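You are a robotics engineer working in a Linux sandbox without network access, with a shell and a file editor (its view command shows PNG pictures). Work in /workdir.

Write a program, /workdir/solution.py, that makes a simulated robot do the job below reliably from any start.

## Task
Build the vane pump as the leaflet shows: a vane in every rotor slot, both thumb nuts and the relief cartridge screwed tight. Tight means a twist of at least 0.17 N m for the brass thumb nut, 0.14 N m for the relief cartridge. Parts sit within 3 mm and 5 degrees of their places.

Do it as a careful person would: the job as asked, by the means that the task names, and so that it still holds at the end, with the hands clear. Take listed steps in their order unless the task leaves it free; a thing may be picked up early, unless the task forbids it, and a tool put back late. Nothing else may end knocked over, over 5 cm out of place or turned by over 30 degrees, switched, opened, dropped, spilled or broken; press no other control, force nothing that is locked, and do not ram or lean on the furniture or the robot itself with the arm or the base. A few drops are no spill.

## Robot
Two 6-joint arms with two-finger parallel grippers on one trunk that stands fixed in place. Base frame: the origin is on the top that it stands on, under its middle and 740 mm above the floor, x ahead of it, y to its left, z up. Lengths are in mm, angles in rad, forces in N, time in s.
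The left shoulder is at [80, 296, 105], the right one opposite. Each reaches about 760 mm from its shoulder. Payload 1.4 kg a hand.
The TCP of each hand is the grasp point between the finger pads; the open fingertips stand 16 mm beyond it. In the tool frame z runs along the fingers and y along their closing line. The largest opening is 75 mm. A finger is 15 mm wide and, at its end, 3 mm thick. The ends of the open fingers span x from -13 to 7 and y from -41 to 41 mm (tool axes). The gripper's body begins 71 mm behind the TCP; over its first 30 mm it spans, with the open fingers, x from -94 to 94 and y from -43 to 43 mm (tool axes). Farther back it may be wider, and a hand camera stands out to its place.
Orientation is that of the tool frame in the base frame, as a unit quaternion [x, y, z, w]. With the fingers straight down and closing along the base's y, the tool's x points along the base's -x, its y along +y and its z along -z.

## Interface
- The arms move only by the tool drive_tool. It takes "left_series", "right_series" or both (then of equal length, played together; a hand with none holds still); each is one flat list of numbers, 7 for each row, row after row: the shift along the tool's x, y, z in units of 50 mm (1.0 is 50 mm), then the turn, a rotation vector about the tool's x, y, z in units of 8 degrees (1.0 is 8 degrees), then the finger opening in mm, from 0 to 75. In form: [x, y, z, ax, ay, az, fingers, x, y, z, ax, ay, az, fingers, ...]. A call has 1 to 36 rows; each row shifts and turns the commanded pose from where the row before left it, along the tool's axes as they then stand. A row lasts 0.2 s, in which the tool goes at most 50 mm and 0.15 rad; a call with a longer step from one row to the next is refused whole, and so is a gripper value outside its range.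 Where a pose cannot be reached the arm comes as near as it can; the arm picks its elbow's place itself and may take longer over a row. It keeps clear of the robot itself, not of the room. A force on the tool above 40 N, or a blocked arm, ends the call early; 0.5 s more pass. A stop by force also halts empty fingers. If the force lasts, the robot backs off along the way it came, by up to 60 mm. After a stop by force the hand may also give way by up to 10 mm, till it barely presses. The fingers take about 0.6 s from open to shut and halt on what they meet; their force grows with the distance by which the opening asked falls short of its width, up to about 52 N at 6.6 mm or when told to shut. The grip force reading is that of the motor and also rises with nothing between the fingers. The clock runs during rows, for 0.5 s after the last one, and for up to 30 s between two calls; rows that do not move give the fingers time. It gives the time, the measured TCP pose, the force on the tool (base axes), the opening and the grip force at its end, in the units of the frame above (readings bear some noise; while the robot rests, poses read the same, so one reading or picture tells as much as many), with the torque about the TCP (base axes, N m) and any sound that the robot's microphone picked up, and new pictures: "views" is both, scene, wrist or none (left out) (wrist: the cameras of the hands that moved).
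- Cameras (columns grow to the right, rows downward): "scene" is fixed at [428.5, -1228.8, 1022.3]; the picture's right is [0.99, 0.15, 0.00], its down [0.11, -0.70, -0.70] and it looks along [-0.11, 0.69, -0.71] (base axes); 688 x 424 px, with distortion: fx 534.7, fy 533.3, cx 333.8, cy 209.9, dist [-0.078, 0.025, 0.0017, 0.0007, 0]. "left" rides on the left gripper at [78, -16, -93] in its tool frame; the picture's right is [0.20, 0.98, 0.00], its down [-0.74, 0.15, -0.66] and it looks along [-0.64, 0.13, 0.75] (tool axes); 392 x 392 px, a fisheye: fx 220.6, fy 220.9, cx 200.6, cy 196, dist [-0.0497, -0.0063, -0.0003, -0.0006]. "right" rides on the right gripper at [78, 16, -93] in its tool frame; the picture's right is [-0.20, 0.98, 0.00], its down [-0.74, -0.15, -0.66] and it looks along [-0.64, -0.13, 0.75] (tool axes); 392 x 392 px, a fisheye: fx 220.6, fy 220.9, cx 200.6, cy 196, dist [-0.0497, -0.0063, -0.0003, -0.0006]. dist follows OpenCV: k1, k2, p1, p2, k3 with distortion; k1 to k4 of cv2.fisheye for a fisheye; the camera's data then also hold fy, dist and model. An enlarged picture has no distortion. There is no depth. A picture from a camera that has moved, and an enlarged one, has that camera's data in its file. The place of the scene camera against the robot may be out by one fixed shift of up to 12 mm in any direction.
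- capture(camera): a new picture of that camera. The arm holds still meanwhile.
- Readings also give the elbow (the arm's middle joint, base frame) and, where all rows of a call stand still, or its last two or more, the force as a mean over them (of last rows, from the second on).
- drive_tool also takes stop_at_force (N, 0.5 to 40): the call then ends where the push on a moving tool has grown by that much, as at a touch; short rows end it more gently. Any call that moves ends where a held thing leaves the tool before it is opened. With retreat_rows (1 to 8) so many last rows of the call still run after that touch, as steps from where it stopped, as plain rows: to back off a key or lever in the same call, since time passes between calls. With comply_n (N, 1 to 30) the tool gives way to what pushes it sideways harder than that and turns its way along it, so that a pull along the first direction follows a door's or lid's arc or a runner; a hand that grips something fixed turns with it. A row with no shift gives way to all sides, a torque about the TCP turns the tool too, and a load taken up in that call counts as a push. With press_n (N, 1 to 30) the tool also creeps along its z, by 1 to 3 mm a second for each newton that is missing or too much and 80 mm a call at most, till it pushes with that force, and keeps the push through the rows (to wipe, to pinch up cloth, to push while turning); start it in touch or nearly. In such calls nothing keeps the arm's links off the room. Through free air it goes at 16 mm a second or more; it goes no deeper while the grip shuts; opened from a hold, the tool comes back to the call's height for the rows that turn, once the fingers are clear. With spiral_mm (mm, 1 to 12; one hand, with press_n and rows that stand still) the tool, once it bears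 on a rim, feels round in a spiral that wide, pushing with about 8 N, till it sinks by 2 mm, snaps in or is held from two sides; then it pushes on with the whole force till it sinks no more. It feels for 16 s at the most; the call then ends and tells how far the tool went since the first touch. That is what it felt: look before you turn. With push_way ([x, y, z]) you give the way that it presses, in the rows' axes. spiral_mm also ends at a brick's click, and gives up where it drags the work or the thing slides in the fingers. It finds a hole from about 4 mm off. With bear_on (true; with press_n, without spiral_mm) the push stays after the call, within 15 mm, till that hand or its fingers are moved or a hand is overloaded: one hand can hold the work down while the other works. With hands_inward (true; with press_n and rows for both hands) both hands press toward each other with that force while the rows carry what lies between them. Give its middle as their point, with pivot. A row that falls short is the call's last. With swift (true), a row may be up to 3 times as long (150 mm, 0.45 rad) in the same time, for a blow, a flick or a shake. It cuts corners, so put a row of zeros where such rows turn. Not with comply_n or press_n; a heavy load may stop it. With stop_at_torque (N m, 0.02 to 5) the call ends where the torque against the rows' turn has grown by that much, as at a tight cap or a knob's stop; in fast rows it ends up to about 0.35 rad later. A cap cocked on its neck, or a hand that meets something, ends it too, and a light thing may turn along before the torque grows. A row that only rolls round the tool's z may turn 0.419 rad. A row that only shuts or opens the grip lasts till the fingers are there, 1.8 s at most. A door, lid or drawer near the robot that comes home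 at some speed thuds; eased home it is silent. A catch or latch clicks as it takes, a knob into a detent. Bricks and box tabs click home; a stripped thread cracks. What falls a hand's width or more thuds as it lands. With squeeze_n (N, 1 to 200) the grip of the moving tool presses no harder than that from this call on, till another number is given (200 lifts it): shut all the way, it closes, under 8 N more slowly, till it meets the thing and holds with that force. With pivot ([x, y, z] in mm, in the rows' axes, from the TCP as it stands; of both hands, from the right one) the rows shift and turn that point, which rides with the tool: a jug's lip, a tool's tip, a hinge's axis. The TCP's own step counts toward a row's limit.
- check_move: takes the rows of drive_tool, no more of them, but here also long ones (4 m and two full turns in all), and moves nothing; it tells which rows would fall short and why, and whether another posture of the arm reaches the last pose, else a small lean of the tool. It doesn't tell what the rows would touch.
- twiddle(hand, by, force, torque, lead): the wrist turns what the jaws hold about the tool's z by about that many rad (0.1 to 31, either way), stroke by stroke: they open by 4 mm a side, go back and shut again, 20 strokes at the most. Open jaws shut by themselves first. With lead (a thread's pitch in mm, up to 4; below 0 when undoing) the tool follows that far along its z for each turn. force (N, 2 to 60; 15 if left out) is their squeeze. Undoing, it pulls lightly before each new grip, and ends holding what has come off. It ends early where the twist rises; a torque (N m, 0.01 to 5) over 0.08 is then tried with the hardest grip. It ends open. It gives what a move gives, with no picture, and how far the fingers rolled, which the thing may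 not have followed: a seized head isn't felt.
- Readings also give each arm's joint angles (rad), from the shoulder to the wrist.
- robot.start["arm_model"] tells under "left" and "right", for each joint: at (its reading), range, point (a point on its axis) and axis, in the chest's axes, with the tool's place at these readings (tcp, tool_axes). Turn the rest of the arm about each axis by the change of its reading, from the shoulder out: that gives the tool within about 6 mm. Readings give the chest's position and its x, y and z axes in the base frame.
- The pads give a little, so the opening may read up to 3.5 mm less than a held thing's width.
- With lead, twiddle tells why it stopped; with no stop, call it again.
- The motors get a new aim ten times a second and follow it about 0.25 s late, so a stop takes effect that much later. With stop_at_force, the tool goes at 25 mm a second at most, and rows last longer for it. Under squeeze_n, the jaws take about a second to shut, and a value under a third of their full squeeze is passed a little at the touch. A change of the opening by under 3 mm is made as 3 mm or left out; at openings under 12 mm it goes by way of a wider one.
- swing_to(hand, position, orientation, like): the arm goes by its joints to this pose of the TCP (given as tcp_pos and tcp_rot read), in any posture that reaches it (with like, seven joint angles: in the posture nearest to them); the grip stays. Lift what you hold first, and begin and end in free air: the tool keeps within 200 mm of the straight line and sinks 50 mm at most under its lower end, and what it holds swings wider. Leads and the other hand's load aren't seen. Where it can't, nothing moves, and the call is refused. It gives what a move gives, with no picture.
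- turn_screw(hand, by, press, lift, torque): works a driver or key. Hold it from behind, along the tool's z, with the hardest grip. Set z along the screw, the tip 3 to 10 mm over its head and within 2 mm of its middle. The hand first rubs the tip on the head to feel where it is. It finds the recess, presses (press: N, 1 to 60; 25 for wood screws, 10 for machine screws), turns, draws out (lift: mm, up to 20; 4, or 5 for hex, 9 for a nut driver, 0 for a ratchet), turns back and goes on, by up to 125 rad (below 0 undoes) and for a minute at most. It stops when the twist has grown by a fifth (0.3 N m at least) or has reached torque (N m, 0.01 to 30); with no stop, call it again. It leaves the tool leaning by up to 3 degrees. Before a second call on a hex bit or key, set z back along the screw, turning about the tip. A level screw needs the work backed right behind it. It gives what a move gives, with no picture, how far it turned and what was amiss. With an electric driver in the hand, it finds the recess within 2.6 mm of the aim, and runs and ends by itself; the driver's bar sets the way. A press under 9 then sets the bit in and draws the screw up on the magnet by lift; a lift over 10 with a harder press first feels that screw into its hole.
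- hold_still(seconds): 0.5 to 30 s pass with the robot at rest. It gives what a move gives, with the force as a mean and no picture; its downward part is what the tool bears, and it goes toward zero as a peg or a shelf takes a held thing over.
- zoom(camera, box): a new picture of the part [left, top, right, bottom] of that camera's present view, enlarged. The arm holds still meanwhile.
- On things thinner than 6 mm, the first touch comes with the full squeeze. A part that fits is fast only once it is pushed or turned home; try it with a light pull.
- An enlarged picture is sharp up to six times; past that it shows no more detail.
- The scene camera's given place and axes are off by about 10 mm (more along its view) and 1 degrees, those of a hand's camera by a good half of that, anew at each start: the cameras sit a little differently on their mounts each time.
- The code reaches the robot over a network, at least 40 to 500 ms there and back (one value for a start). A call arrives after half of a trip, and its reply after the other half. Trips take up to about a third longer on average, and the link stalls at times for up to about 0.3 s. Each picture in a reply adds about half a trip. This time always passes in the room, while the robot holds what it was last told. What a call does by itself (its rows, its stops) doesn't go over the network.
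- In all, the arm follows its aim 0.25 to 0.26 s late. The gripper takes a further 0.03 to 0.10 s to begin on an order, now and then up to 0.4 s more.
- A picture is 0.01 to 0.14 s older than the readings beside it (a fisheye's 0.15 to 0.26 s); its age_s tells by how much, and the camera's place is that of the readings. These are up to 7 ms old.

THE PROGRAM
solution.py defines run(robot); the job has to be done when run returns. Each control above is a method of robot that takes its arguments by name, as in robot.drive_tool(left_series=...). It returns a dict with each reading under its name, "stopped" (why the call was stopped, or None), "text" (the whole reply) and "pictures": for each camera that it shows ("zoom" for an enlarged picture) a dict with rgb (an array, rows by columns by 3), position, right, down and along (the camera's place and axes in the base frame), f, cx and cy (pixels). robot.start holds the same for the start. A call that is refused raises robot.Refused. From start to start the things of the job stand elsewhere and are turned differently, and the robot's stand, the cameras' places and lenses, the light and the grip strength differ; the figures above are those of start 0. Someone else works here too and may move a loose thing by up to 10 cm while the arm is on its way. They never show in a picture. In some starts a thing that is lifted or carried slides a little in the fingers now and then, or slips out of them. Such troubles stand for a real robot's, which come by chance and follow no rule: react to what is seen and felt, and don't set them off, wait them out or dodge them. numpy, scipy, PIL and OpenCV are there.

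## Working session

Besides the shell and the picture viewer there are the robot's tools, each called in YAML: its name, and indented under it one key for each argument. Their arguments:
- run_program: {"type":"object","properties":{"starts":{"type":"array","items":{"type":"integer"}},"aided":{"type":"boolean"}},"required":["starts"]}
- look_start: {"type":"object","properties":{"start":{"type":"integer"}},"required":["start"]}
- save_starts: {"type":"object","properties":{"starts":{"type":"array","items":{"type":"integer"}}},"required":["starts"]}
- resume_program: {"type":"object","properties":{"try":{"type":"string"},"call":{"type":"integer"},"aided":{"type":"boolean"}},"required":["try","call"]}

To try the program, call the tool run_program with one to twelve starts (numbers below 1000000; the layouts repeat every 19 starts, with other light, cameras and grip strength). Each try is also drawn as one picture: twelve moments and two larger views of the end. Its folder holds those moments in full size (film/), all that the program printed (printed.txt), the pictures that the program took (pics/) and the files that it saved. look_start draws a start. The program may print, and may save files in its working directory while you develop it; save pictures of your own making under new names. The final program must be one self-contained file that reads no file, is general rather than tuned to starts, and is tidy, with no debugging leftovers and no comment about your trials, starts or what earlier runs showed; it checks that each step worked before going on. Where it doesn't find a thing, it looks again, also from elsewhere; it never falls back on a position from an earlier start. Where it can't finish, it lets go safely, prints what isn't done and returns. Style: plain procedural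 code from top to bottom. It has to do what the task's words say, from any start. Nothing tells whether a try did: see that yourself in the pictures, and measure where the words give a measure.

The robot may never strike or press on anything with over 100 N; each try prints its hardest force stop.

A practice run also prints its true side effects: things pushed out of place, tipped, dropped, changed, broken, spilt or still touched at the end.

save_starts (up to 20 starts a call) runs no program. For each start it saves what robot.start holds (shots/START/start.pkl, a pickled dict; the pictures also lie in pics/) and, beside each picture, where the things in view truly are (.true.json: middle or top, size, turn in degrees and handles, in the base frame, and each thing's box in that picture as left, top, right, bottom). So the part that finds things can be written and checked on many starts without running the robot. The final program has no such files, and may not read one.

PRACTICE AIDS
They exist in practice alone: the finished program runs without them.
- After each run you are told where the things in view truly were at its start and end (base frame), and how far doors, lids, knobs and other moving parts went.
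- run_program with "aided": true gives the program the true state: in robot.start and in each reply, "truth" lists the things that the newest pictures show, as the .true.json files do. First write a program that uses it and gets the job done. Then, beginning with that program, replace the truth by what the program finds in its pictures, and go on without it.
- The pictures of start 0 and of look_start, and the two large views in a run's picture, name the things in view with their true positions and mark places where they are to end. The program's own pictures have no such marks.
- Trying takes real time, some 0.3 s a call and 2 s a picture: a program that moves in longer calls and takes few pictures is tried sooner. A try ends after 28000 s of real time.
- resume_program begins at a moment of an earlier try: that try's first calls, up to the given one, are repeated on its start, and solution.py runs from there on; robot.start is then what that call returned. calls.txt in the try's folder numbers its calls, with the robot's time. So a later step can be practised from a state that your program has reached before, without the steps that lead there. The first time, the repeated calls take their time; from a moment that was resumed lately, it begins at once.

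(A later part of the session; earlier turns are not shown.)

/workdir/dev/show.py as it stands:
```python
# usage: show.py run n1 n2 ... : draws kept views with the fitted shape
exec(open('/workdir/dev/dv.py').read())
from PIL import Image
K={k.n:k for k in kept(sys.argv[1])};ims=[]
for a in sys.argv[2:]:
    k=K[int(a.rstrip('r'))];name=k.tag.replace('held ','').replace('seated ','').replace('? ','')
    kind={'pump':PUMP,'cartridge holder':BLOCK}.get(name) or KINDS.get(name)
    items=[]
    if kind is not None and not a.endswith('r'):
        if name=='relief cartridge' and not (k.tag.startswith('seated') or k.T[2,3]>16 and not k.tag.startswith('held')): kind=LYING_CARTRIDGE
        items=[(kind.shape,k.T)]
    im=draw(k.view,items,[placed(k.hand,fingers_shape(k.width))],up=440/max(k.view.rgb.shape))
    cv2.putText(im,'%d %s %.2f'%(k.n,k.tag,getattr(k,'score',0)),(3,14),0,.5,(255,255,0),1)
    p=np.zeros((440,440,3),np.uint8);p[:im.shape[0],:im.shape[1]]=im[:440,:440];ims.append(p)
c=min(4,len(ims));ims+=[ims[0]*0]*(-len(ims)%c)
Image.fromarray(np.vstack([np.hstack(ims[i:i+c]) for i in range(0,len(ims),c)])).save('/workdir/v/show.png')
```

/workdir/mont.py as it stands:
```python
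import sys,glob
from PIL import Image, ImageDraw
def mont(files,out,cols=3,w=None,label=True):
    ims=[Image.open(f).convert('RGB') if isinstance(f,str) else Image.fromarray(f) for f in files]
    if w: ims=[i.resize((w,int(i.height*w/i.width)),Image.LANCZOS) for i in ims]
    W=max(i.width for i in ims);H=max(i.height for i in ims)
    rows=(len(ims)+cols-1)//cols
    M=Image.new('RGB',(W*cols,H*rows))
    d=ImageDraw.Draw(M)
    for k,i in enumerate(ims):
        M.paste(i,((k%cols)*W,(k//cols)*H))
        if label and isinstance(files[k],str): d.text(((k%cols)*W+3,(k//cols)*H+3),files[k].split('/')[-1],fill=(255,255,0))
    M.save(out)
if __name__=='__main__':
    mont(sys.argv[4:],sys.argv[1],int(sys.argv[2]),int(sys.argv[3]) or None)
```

```bash
cd /workdir; sed -n 1,60p dev/dv.py; ls runs | tail -30; du -sh runs; df -h /workdir | tail -1
```

```text
# development helpers: loads the source modules into one namespace
import sys,glob,pickle,time
sys.path.insert(0,'/workdir')
for _f in sorted(glob.glob('/workdir/src/*.py')): exec(compile(open(_f).read(),_f,'exec'),globals())
from mont import mont
from scipy.spatial.transform import Rotation as Rot
import types;_m=types.ModuleType('recmod');_m.Record=Record;Record.__module__='recmod';sys.modules['recmod']=_m
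np.set_printoptions(precision=2,suppress=True,linewidth=200)
def cam0(c):
    T=np.eye(4);T[:3,:3]=Rot.from_matrix(np.c_[c['right'],c['down'],c['along']]).as_matrix();T[:3,3]=c['position'];return T
def rd(r,h):
    T=np.eye(4);T[:3,:3]=Rot.from_quat(r[h+'_tcp_rot']).as_matrix();T[:3,3]=r[h+'_tcp_pos'];return T
def V(s): return make_view(s['pic'],cam0(s['pic']))
def draw(view,items,screens=(),up=2,crop=None):
    im=cv2.resize(view.rgb,None,fx=up,fy=up,interpolation=cv2.INTER_CUBIC)
    for k,(shape,T) in enumerate(items):
        rows=seen_edges(view.T[:3,3],shape,T,screens)
        for u in project(view,moved(T,rows[:,:3])):
            u=(u+0.5)*up-0.5
            if 0<=u[0]<im.shape[1]-1 and 0<=u[1]<im.shape[0]-1:
                im[int(u[1]):int(u[1])+2,int(u[0]):int(u[0])+2]=[(255,0,255),(255,255,0),(0,255,255)][k%3]
    return im
def rect(view,T,half,z,grain):
    v=Record(rgb=view.rgb,T=inv(T)@view.T,f=view.f,centre=view.centre)
    return top_view(v,np.zeros(2),half,z,grain)[0]
def load(n): return pickle.load(open(f'/workdir/runs/{n}/data.pkl','rb'))
def truthT(t):
    return pose([t['centre'][0],t['centre'][1],t['foot_top_z'][0]],(0,0,t['yaw']*DEG))

def fitdims(build,P,free,obs,spread=(5,5,8,.1,.1,.1),widths=(3,2,1.5,1.2,1,.8,.7,.7,.6,.6),sig=1.0,verbose=True):
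    """obs: list of Record(views,T,screens,[arg],[spread],[anchor]); build(P,arg)->shape"""
    P=dict(P);P0=dict(P);n=len(free)
    for w in widths:
        cache={}
        def shapes(arg):
            if arg not in cache:
                s=build(P,arg);ds=[]
                for k in free:
                    Q=dict(P);Q[k]+=1e-3;e=build(Q,arg).edges
                    ds.append((cKDTree(np.c_[e[:,:3],abs(unit(e[:,3:6]))]),e))
                cache[arg]=(s,ds)
            return cache[arg]
        data=[]
        for o in obs:
            terms=[]
            for v in o.views:
                s,ds=shapes(getattr(v,'arg',getattr(o,'arg',None)))
                rows=seen_edges(v.T[:3,3],s,o.T,o.screens)
                rows=rows[in_picture(v,project(v,moved(o.T,rows[:,:3])))]
                if not len(rows): continue
                p=pair_edges(v,rows,o.T,3*w+1)
                K=[]
                for tree,e in ds:
                    dist,j=tree.query(np.c_[rows[:,:3],abs(unit(rows[:,3:6]))])
                    K.append(((e[j,:3]-rows[:,:3])*p.J[:,:3]).sum(1)/1e-3*(dist<0.05))
                p.K=np.array(K).reshape(n,len(rows)).T;terms.append(p)
            data.append(terms)
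        dP=np.zeros(n);steps=[np.zeros(6) for o in obs]
        for _ in range(8):
            A=np.eye(n)/sig**2;b=-np.array([P[k]-P0[k] for k in free])/sig**2;keep=[]
010_start7
011_start1
012_start1
012_start10
013_start10
013_start17
013_start7
014_start1
015_start12
015_start2
015_start4
016_start12
017_start2
018_start12
019_start2
020_start2
021_start19
021_start20
021_start22
021_start25
021_start26
021_start27
021_start28
021_start30
021_start32
021_start35
021_start37
022_start2
022_start4
023_start4
1.3G	runs
/dev/vda        252G  3.1G   79G   4% /
```

```bash
cd /workdir; grep -v "? \|wide\|CHECKP" runs/023_start4/log.txt | cut -c1-170 | sed -n '225,310p'
```

```text
 521.1 lined miss 0.8 [ 0.1  -0.42 27.85 -0.01  0.01  0.02] moved 19.4
 521.1 #146 held vane r f1462 score 0.45 len 622 [ 0.38 -0.07  0.59  0.02  0.16 -0.44]
 521.1 #147 rotor r f1069 score 0.60 len 4509 [ 0.53 -0.13 -0.25  0.07 -0.07 -0.3 ]
 523.9 lined miss 0.9 [-0.19 -0.24 26.29 -0.    0.01 -0.  ] moved 4.7
 523.9 #148 held vane r f1462 score 0.43 len 591 [-0.01  0.05 -0.02  0.2  -0.01 -0.26]
 523.9 #149 rotor r f1058 score 0.60 len 4533 [-0.21 -0.35 -0.1  -0.09  0.02  0.13]
 525.6 lined miss 0.8 [ 0.13  0.01 27.85 -0.    0.01 -0.  ] moved 3.2
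 525.6 #150 held vane r f1462 score 0.48 len 597 [-0.03 -0.03 -0.05 -0.12 -0.01  0.17]
 525.6 #151 rotor r f1063 score 0.60 len 4519 [ 0.12  0.1   0.16  0.02 -0.02 -0.2 ]
 525.6 lined miss 0.8 [-0.    0.04 27.64 -0.    0.01  0.01] moved 0.0
 527.8 dipped [ 0.54  0.82 16.47  0.03 -0.01  0.01] entry 24.0 [-3.1, -0.6, -1.1]
 529.2 lowered [ 0.59  0.92 12.24  0.04 -0.02  0.01] [-2.8, -0.5, 0.1]
 532.8 #152 rotor r f1146 score 0.62 len 4542 [-0.75  0.38  0.17  0.07  0.13 -0.26]
 532.8 #153 seated vane r f1462 score 0.48 len 518 [ 0.67 -0.48  3.55  0.2   4.49  1.  ]
 532.8 red 1.79 140.0 78.0 50.0
 532.8 TROUBLE the vane has stuck 4 mm over its seat
 532.8     leave_on_seat:134 < fit_part:150 < fit_vane:186 < attempt:49
 539.6 plan vane tilt 0.0 [-0.34  0.47  1.6   1.07 -0.01  0.61] [ 0.23  0.15  1.83  1.17  0.   -1.02]
 546.2 #154 vane r f1462 score 0.57 len 597 [ 0.49  0.06  0.79 -0.08  0.1  -0.39]
 549.1 #155 vane r f1462 score 0.48 len 763 [ 0.31  0.15 -0.06  0.02 -0.35 -0.29]
 553.6 picked vane miss 0.8 [-0.82 -0.48  0.2   0.   -0.   -0.  ] width 2.9 57.0
 556.4 #156 held vane r f1462 score 0.53 len 528 [-0.26  0.05 -0.41  0.14  0.2   0.07]
 561.2 #157 held vane r f1462 score 0.47 len 582 [ 0.32 -0.13  0.51 -0.12  0.14  0.34]
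 561.2 #158 rotor r f1112 score 0.62 len 4458 [ 0.65 -0.52  0.01 -0.12 -0.13  0.09]
 564.4 lined miss 0.6 [-0.22 -0.22 26.85 -0.    0.01  0.01] moved 21.0
 564.4 #159 held vane r f1462 score 0.41 len 682 [ 0.63 -0.29  0.42 -0.59 -0.73  0.92]
 564.4 #160 rotor r f1065 score 0.61 len 4537 [-0.07  1.07  0.16  0.2   0.05 -0.11]
 567.3 lined miss 0.3 [-0.06 -0.28 27.32 -0.01  0.   -0.  ] moved 4.3
 567.3 #161 held vane r f1462 score 0.36 len 900 [ 3.51 -0.79 -0.93 -2.06 -9.08  0.29]
 567.3 #162 rotor r f1061 score 0.61 len 4428 [ 0.46 -0.43 -0.04 -0.09 -0.14  0.21]
 572.5 lined miss 0.7 [ 0.16  0.01 27.76 -0.01  0.01  0.  ] moved 58.9
 572.5 #163 held vane r f1462 score 0.29 len 1010 [ 9.94 -1.1   6.25  1.29 -7.39 -7.87]
 572.5 #164 rotor r f1027 score 0.58 len 4216 [-0.61 -0.69 -0.19 -0.1   0.19 -0.13]
 585.7 lined miss 2.3 [ 0.99 -0.6  28.64 -0.    0.01 -0.02] moved 56.5
 587.1 dipped [ 0.95 -0.74 28.13  0.01 -0.   -0.02] entry 24.0 [-4.9, -1.6, 7.2]
 588.2 TROUBLE the vane cannot be fitted as it sits in the fingers
 588.2     fit_part:146 < fit_vane:186 < attempt:49
 598.4 #165 held vane r f1462 score 0.25 len 1099 [ 2.89 -0.2   0.83 -0.57 -3.44 -0.06]
 598.4 #166 vane holder r f348 score 0.64 len 2008 [ 0.43  0.66  0.43  0.1  -0.21 -0.55]
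 610.6 lined miss 3.5 [-2.56  1.31 12.85  0.01  0.01  0.  ] moved 58.1
 610.6 #167 held vane r f1462 score 0.27 len 1078 [-1.24  0.    2.04  0.06  7.37  0.07]
 610.6 #168 vane holder r f314 score 0.63 len 1873 [-0.44 -1.2  -0.41 -0.27  0.   -0.12]
 623.5 lined miss 5.6 [-3.44  1.53 15.95  0.01  0.02  0.  ] moved 76.3
 623.5 #169 held vane r f1462 score 0.32 len 1060 [-1.92 -0.08  7.41  1.01 18.39  1.7 ]
 623.5 #170 vane holder r f321 score 0.64 len 1976 [ 0.18  0.6  -0.71  0.17 -0.09  0.2 ]
 636.7 lined miss 17.3 [-8.42  3.37 25.27  0.02  0.04  0.01] moved 195.0
 636.7 #171 held vane r f1462 score 0.28 len 1094 [ 0.13  0.12  0.38 -0.21  0.21 -1.83]
 636.7 #172 vane holder r f344 score 0.64 len 2206 [-1.27  1.26 -1.42  0.14 -0.1  -0.29]
 649.0 lined miss 17.0 [-8.16  2.31 26.63  0.03  0.05  0.01] moved 8.8
 650.4 dipped [-8.35  3.34 27.05  0.02  0.03  0.01] entry 8 [-1.3, 1.0, 15.2]
 651.6 #173 held vane r f1462 score 0.36 len 906 [-1.35 -0.07 -2.81  0.44 -0.64  2.46]
 651.6 #174 vane holder r f343 score 0.63 len 2223 [-0.15 -0.25  0.4  -0.03  0.1   0.35]
 664.5 lined miss 14.5 [-6.98  2.91 23.97  0.03  0.04  0.  ] moved 17.0
 664.5 #175 held vane r f1462 score 0.37 len 906 [ 0.33 -0.05  0.76 -0.1   0.27  0.24]
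 664.5 #176 vane holder r f351 score 0.63 len 2231 [-0.01  1.29 -0.35  0.05 -0.16 -0.05]
 675.1 lined miss 15.6 [-7.4   3.2  24.74  0.03  0.04  0.01] moved 2.2
 675.1 #177 held vane r f1462 score 0.34 len 936 [ 0.01  0.01 -0.14  0.01 -1.9   0.01]
 675.1 #178 vane holder r f351 score 0.64 len 2215 [-0.08 -0.57 -0.18 -0.06  0.06  0.42]
 685.6 lined miss 13.4 [-6.09  2.82 24.59  0.03  0.04  0.01] moved 23.1
 685.6 #179 held vane r f1462 score 0.33 len 937 [-0.29  0.03 -0.43  0.06  1.72 -0.24]
 685.6 #180 vane holder r f352 score 0.63 len 2215 [0.59 0.15 0.2  0.03 0.03 0.04]
 696.0 lined miss 14.5 [-6.47  3.74 24.35  0.03  0.04  0.  ] moved 17.6
 697.4 dipped [-6.82  4.27 24.65  0.02  0.02  0.  ] entry 8 [-2.6, 1.6, 13.6]
 698.6 #181 held vane r f1462 score 0.34 len 947 [ 0.31 -0.03  0.84 -0.05  0.45  0.14]
 698.6 #182 vane holder r f353 score 0.63 len 2227 [-0.3   0.84  0.34  0.01  0.01  0.07]
 709.5 lined miss 12.6 [-5.5   3.01 24.35  0.02  0.04  0.  ] moved 9.5
 709.5 #183 held vane r f1462 score 0.34 len 1004 [0.22 0.   0.53 0.08 0.21 0.  ]
 709.5 #184 vane holder r f351 score 0.63 len 2195 [ 0.5  -0.05 -0.93 -0.08 -0.15  0.05]
 720.1 lined miss 13.2 [-5.09  3.51 25.95  0.03  0.04  0.01] moved 1.3
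 721.5 dipped [-5.67  4.16 26.48  0.02  0.01  0.01] entry 8 [-1.2, 1.7, 14.1]
 722.7 TROUBLE the vane does not go into a pocket
 722.7     set_down:217 < put_back:246 < free_hand:37 < attempt:48
 729.1 #185 held vane r f1462 score 0.36 len 974 [-0.48  0.04 -0.87  0.08 -0.1  -0.04]
 729.1 #186 vane holder r f361 score 0.64 len 2184 [-0.03  0.92  2.52  0.19  0.15  0.4 ]
 739.5 lined miss 7.1 [-1.69  0.76 23.52  0.02  0.01  0.  ] moved 10.4
 739.5 #187 held vane r f1462 score 0.37 len 921 [-0.4   0.02 -0.88  0.01 -0.27 -0.08]
 739.5 #188 vane holder r f355 score 0.63 len 2154 [-0.85 -0.96 -1.53 -0.25  0.05 -0.09]
 749.8 lined miss 6.9 [ 0.15  0.51 23.55  0.02  0.01  0.  ] moved 10.0
 749.8 #189 held vane r f1462 score 0.36 len 903 [-0.11  0.01 -0.26  0.01 -0.1  -0.03]
 749.8 #190 vane holder r f359 score 0.63 len 2178 [ 0.32  0.51 -0.84  0.13 -0.15  0.23]
 760.5 lined miss 7.3 [-0.43  1.12 24.27  0.02  0.01  0.  ] moved 3.7
 760.5 #191 held vane r f1462 score 0.38 len 902 [-0.01 -0.    0.11 -0.01  0.14  0.  ]
 760.5 #192 vane holder r f360 score 0.64 len 2164 [ 0.18  0.17  0.33 -0.03  0.02 -0.02]
 770.9 lined miss 7.2 [-0.18  1.29 23.82  0.02  0.01  0.  ] moved 3.4
 772.3 dipped [-0.44  1.43 24.27  0.01 -0.02  0.01] entry 8 [-2.4, 0.1, 13.4]
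 773.5 #193 held vane r f1462 score 0.35 len 902 [ 0.04 -0.    0.15  0.01  0.12  0.06]
```

```bash
cd /workdir; python dev/show.py 023_start4 153 156 157 159 161 163 161r 146; sed -n 60,120p dev/dv.py
```

```text
            A=np.eye(n)/sig**2;b=-np.array([P[k]-P0[k] for k in free])/sig**2;keep=[]
            for o,terms,x in zip(obs,data,steps):
                pr=np.diag(1/np.array(getattr(o,'spread',spread),float)**2)
                H=pr.copy();B=np.zeros((6,n));g=np.zeros(6);fo=0;L=1e-6
                if hasattr(o,'anchor'): g=g-pr@twist(inv(o.anchor)@o.T)
                for p in terms:
                    J,K=p.J,p.K;mv=J@x+K@dP;wt=pair_weights(p,mv,w)/w**2/5
                    fo+=pair_weights(p,mv,.6).sum();L+=p.length.sum()
                    W=np.bincount(p.row,wt,len(J));y=np.bincount(p.row,wt*p.offset,len(J))
                    H+=(J.T*W)@J;B+=(J.T*W)@K;g+=J.T@y;A+=(K.T*W)@K;b+=K.T@y
                o.score=fo/L;Hi=inv(H)
                A-=B.T@Hi@B;b-=B.T@Hi@g;keep.append((Hi,B,g))
            dP=np.linalg.solve(A,b);steps=[Hi@(g-B@dP) for Hi,B,g in keep]
        for k,x in zip(free,dP): P[k]+=x
        for o,x in zip(obs,steps): o.T=o.T@pose(x[:3],x[3:])
    if verbose: print('score %.3f'%np.mean([o.score for o in obs]),' '.join('%s=%.2f(%.2f)'%(k,P[k],s) for k,s in zip(free,np.sqrt(np.diag(inv(A))))))
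    return P
def cloud(obs,z,box,grain,fold=False):
    """edge points of all views, back-projected on the level z of the shape; box=(x0,x1,y0,y1)"""
    W=int((box[1]-box[0])/grain);H=int((box[3]-box[2])/grain);acc=np.zeros((H,W),np.float32)
    for o in obs:
        for v in o.views:
            e=picture_edges(v);C=inv(o.T)@v.T
            d=np.c_[(e.uv-v.centre)/v.f,np.ones(len(e.uv))]@C[:3,:3].T
            p=C[:2,3]+d[:,:2]*(z-C[2,3])/d[:,2:]
            if fold: p=abs(p)
            i=((p[:,0]-box[0])/grain).astype(int);j=((box[3]-p[:,1])/grain).astype(int)
            k=(i>=0)&(i<W)&(j>=0)&(j<H);np.add.at(acc,(j[k],i[k]),e.clear[k])
    acc=cv2.GaussianBlur(acc,(0,0),1.0);g=255-(np.clip(acc/np.percentile(acc,99.7),0,1)**.7*255).astype(np.uint8)
    im=np.dstack([g]*3).copy()
    for x in range(int(np.ceil(box[0])),int(box[1])+1):
        i=min(int((x-box[0])/grain),W-1)
        if x%5==0: im[::3,i]=(255,0,0);cv2.putText(im,str(x),(i+2,12),0,.4,(0,0,255))
        else: im[::12,i]=(0,160,255)
    for y in range(int(np.ceil(box[2])),int(box[3])+1):
        j=min(int((box[3]-y)/grain),H-1)
        if y%5==0: im[j,::3]=(255,0,0);cv2.putText(im,str(y),(2,j-2),0,.4,(0,0,255))
        else: im[j,::12]=(0,160,255)
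    return im
import json
def startview(n,cam='scene',scale=1.0):
    st=pickle.load(open(f'/workdir/shots/{n}/start.pkl','rb'));c=st['pictures'][cam]
    K=np.array([[c['f'],0,c['cx']],[0,c['fy'],c['cy']],[0,0,1]]);H,W=c['rgb'].shape[:2]
    f=c['f']*scale*(1 if cam=='scene' else .7);N=np.array([[f,0,W*scale/2],[0,f,H*scale/2],[0,0,1]]);sz=(int(W*scale),int(H*scale))
    m=(cv2.initUndistortRectifyMap if cam=='scene' else cv2.fisheye.initUndistortRectifyMap)(K,np.array(c['dist'],float),np.eye(3),N,sz,cv2.CV_32FC1)
    return make_view(dict(rgb=cv2.remap(c['rgb'],*m,cv2.INTER_CUBIC),f=f,cx=N[0,2],cy=N[1,2]),cam0(c))
def things(n):
    out={}
    for f in glob.glob(f'/workdir/shots/{n}/pics/*.true.json'):
        for t in json.load(open(f))['things']: out[(t['name'],tuple(t.get('centre',t.get('top',[]))))]=t
    return list(out.values())
def kept(run):
    out=[]
    with open(glob.glob(f'/workdir/runs/{run}/keep.pkl')[0] if '/' not in run else run+'/keep.pkl','rb') as f:
        while True:
            try: d=pickle.load(f)
            except EOFError: break
            v=d['view'];d['view']=Record(rgb=cv2.imdecode(v['rgb'],1),T=v['T'],f=v['f'],centre=v['centre'],edges=None);out.append(Record(**d))
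    return out
KINDS={k.name:k for k in (PUMP,LEAFLET,HOLDER,PLATE,ROTOR,RING,VANE,COVER,NUT,CARTRIDGE)}
def dt(A,B): return twist(inv(A)@B)*[1,1,1,57.3,57.3,57.3]
```

View /workdir/v/show.png

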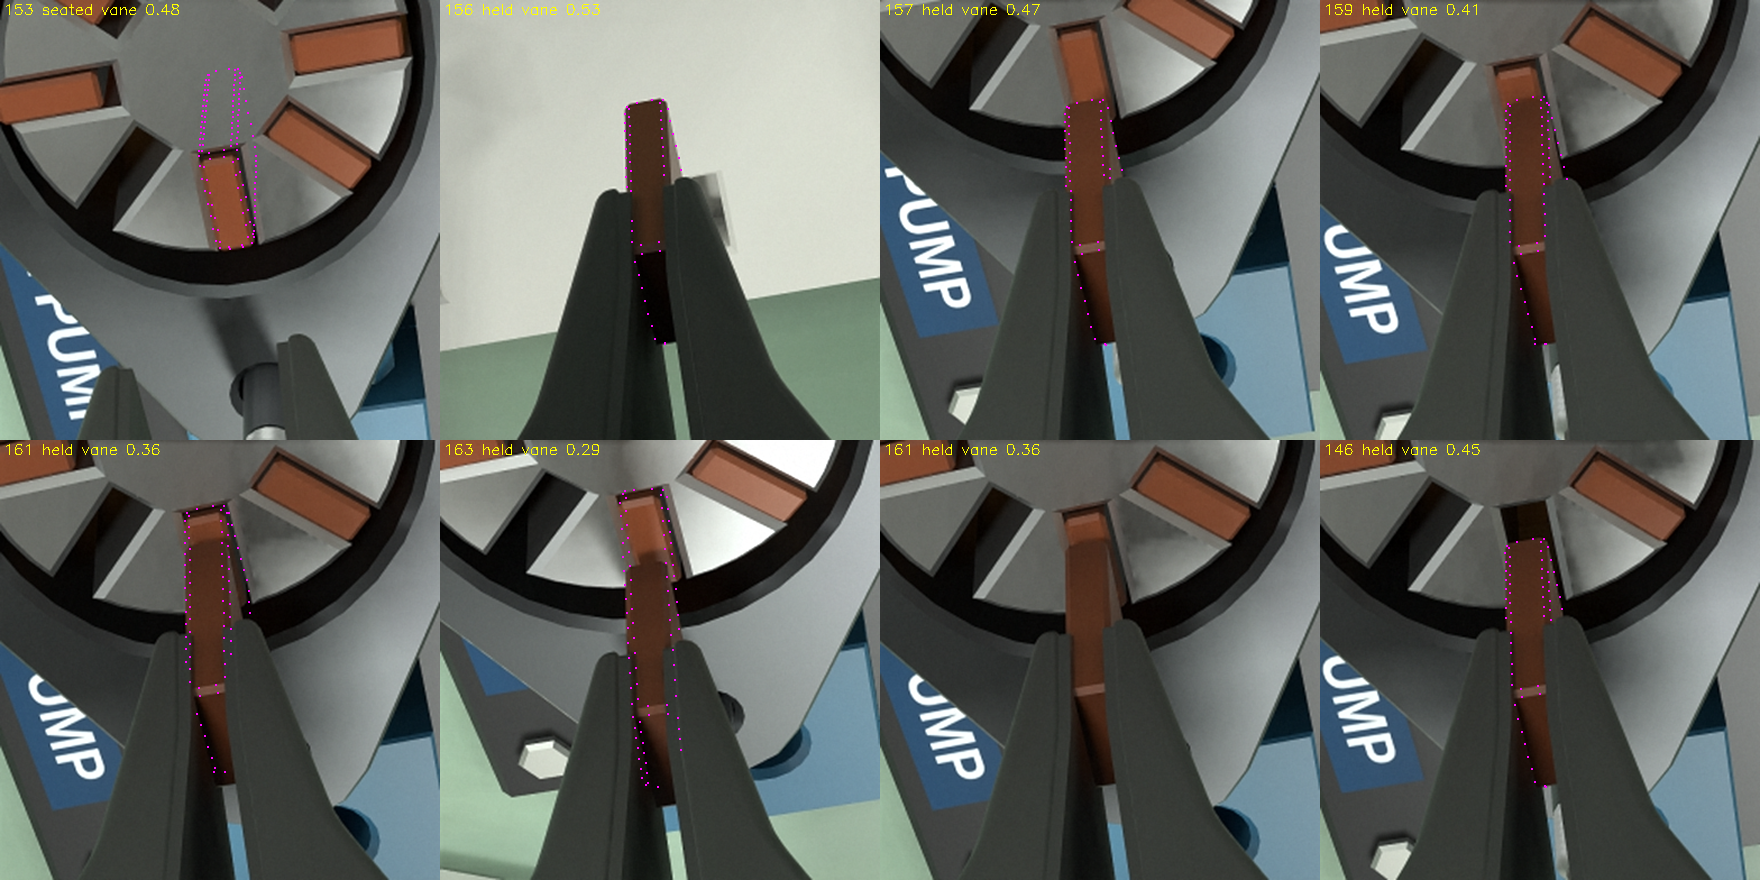

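```bash
cd /workdir; for r in 018_start12 019_start2 020_start2; do echo $r; wc -l runs/$r/calls.txt; done; sed -n '1,3p' runs/018_start12/calls.txt | cut -c1-200; tail -60 runs/018_start12/calls.txt | cut -c1-150 | head -40
```

```text
018_start12
222 runs/018_start12/calls.txt
019_start2
250 runs/019_start2/calls.txt
020_start2
424 runs/020_start2/calls.txt
1 1.5 s drive_tool
2 3.9 s drive_tool
3 5.7 s drive_tool
163 345.4 s swing_to
164 346.7 s hold_still
165 347.7 s drive_tool
166 348.9 s drive_tool
167 349.9 s swing_to
168 351.1 s hold_still
169 351.4 s zoom
170 353.2 s drive_tool
171 353.5 s zoom
172 355.2 s drive_tool
173 356.4 s drive_tool
174 357.6 s drive_tool
175 359.0 s drive_tool
176 360.2 s drive_tool
177 361.4 s drive_tool
178 362.6 s drive_tool
179 363.8 s drive_tool
180 365.0 s drive_tool
181 366.2 s drive_tool
182 367.4 s drive_tool
183 368.4 s drive_tool
184 369.6 s drive_tool
185 370.6 s swing_to
186 371.8 s hold_still
187 372.1 s zoom
188 373.9 s drive_tool
189 374.2 s zoom
190 376.0 s drive_tool
191 377.2 s drive_tool
192 378.4 s drive_tool
193 379.6 s drive_tool
194 380.8 s drive_tool
195 381.9 s drive_tool
196 383.1 s drive_tool
197 384.3 s drive_tool
198 385.5 s drive_tool
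199 386.7 s drive_tool
200 387.9 s drive_tool
201 389.1 s drive_tool
202 390.3 s drive_tool
```

```bash
cd /workdir; tail -50 runs/018_start12/log.txt | cut -c1-200; tail -30 runs/020_start2/log.txt | cut -c1-200
```

```text
 159.2 restored 159.5 159.2
 171.4 yaws 7.526370614359205 4.526370614359225
 172.6 #1 relief cartridge r f1262 score 0.54 len 2490 [ 0.24  1.27 -0.72  0.26 -0.1   0.41]
 185.5 stroke [-0.15, 0.27, 0.05] [5.1, 1.2, 2.7]
 189.9    truth [([387.0, -182.0, 43.0], 100.0, 0)] z 22.871788559932295
 196.8 #2 relief cartridge r f1249 score 0.54 len 2785 [ 0.26 -1.57  0.31 -0.14 -0.2   8.86]
 212.1 stroke [0.03, 0.1, 0.09] [4.8, 0.7, 2.2]
 216.5    truth [([387.0, -182.0, 42.0], -72.0, 0)] z 23.185430355322065
 223.3 #3 relief cartridge r f1254 score 0.54 len 2598 [  0.58   0.26  -0.98  -0.09  -0.29 -10.13]
 240.6 stroke [0.2, -0.52, 0.11] [3.2, -1.0, 0.7]
 245.1    truth [([387.0, -182.0, 42.0], 117.0, 0)] z 22.20427971907817
 251.9 #4 relief cartridge r f1244 score 0.55 len 2762 [-0.52 -0.14 -0.63 -0.04 -0.19 -9.22]
 270.1 stroke [0.13, -0.3, 0.1] [3.3, -0.9, 1.9]
 274.6    truth [([387.0, -182.0, 41.0], -55.0, 0)] z 21.57542554035316
 281.4 #5 relief cartridge r f1232 score 0.55 len 2649 [ 0.16 -0.28 -0.7  -0.07 -0.26 -9.35]
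 298.1 stroke [0.07, 0.05, 0.11] [5.2, -1.2, 2.1]
 302.5    truth [([387.0, -182.0, 40.0], 136.0, 0)] z 20.870844034338113
 309.4 #6 relief cartridge r f1237 score 0.54 len 2706 [ 0.26  0.59 -0.44  0.05 -0.32 -7.65]
 325.9 stroke [0.16, -0.51, 0.1] [1.8, -0.5, 0.7]
 330.4    truth [([387.0, -182.0, 40.0], -35.0, 0)] z 20.434350147708578
 337.2 #7 relief cartridge r f1225 score 0.54 len 2443 [-0.34 -0.47 -0.68  0.05 -0.2  -8.29]
 346.7 stroke stopped the right arm was stopped: stopped in row 7 (right hand): the torque grew by the amount asked; the commanded pose is now the measured one [-0.07, 0.03, 0.0]
 351.1    truth [([387.0, -182.0, 39.0], -71.0, 0)] z 19.75307982360783
 353.2 #8 relief cartridge r f1257 score 0.57 len 2772 [-0.5   0.59 -0.68  0.34 -0.09 -0.43]
 367.4 tighten 0.06 [0.11 0.14 0.16 0.19 0.23 0.25 0.27]
 371.8    truth [([387.0, -182.0, 39.0], -82.0, 0)] z 19.075443173166814
 371.8 CHECKPOINT tight call 187
 373.9 #9 relief cartridge r f1257 score 0.55 len 2501 [ 0.18 -0.13 -0.47  0.29 -0.1   6.47]
 408.2 tighten 0.06666666666666667 [0.25 0.24 0.24 0.25 0.31 0.46 0.54 0.66 0.71 0.6  0.54 0.49 0.44 0.36 0.31 0.37 0.46 0.53 0.62 0.69 0.61 0.58]
 408.2 clock: 408.2
left_tcp_pos: [218.6, 390.8, 210.9]
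left_tcp_rot: [-0.256, 0.95, 0.052, 0.17]
left_contact_force: [-0.2, 1.0, 0.2]
left_ft_torque: [0.02, 0.0, 0.0]
left_width: 74.8
left_gripper_force: 0.
 412.7    truth [([387.0, -182.0, 39.0], -89.0, 0)] z 18.6082209623463
 412.7 cpu 6.098866319
 541.6 #5 thumb nut r f1462 score 0.48 len 3240 [-0.75 -0.46 -0.85 -0.11 -0.06  1.54]
 555.5 stroke [0.14, -0.12, 0.07] [3.8, 0.5, 1.1]
 559.5    truth [([295.0, -120.0, 97.0], 53.0, 0)] z 91.58038922491276
 568.8 #6 thumb nut r f1462 score 0.49 len 3237 [ 1.08  0.93 -0.39 -0.01 -0.03 14.16]
 583.8 stroke [0.07, -0.24, 0.05] [3.9, 0.3, 0.7]
 587.8    truth [([295.0, -120.0, 97.0], 174.0, 0)] z 91.19407262106401
 597.1 #7 thumb nut r f1462 score 0.50 len 3125 [-0.5  -0.41 -0.75 -0.12  0.08  0.6 ]
 612.0 stroke [-0.07, -0.05, 0.07] [3.1, 2.7, 1.3]
 616.0    truth [([295.0, -120.0, 96.0], -64.0, 0)] z 90.442966000567
 625.6 #8 thumb nut r f1462 score 0.49 len 3148 [-1.14  0.02 -0.79 -0.11  0.02  2.1 ]
 641.1 stroke [-0.06, 0.02, 0.06] [4.5, 0.6, 1.4]
 645.2    truth [([295.0, -120.0, 95.0], 56.0, 0)] z 89.65032896424954
 654.5 #9 thumb nut r f1462 score 0.48 len 3163 [ 1.26  0.33 -0.45 -0.08  0.04 -0.27]
 669.7 stroke stopped the right arm was stopped: stopped in row 27 (right hand): the torque grew by the amount asked; the commanded pose is now the measured one [-0.02, 0.0, -0.02]
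 673.8    truth [([295.0, -120.0, 95.0], -114.0, 0)] z 89.19781500851953
 677.6 #10 thumb nut r f1462 score 0.52 len 3248 [-1.79  0.9  -0.23 -0.06  0.21 10.57]
 696.0 tighten 0.05333333333333334 [0.18 0.13 0.22 0.18 0.23 0.23 0.22 0.24 0.28 0.31 0.36]
 700.1    truth [([295.0, -120.0, 95.0], -132.0, 0)] z 88.96797126828649
 700.1 CHECKPOINT tight call 389
 704.0 #11 thumb nut r f1462 score 0.50 len 3112 [-0.29 -1.13 -0.37 -0.29  0.13 -3.45]
 735.9 tighten 0.03666666666666667 [0.23 0.29 0.31 0.38 0.37 0.39 0.44 0.41 0.47 0.44 0.4  0.38 0.35 0.33 0.27 0.24 0.25 0.29 0.33 0.41 0.47 0.53]
 735.9 clock: 735.9
left_tcp_pos: [217.7, 388.4, 210.4]
left_tcp_rot: [-0.24, 0.953, 0.044, 0.177]
left_contact_force: [0.5, -0.8, -0.3]
left_ft_torque: [-0.02, 0.0, 0.03]
left_width: 75.1
left_gripper_force
 739.9    truth [([295.0, -120.0, 95.0], -144.0, 0)] z 88.59355939199423
 739.9 cpu 7.256329327
```

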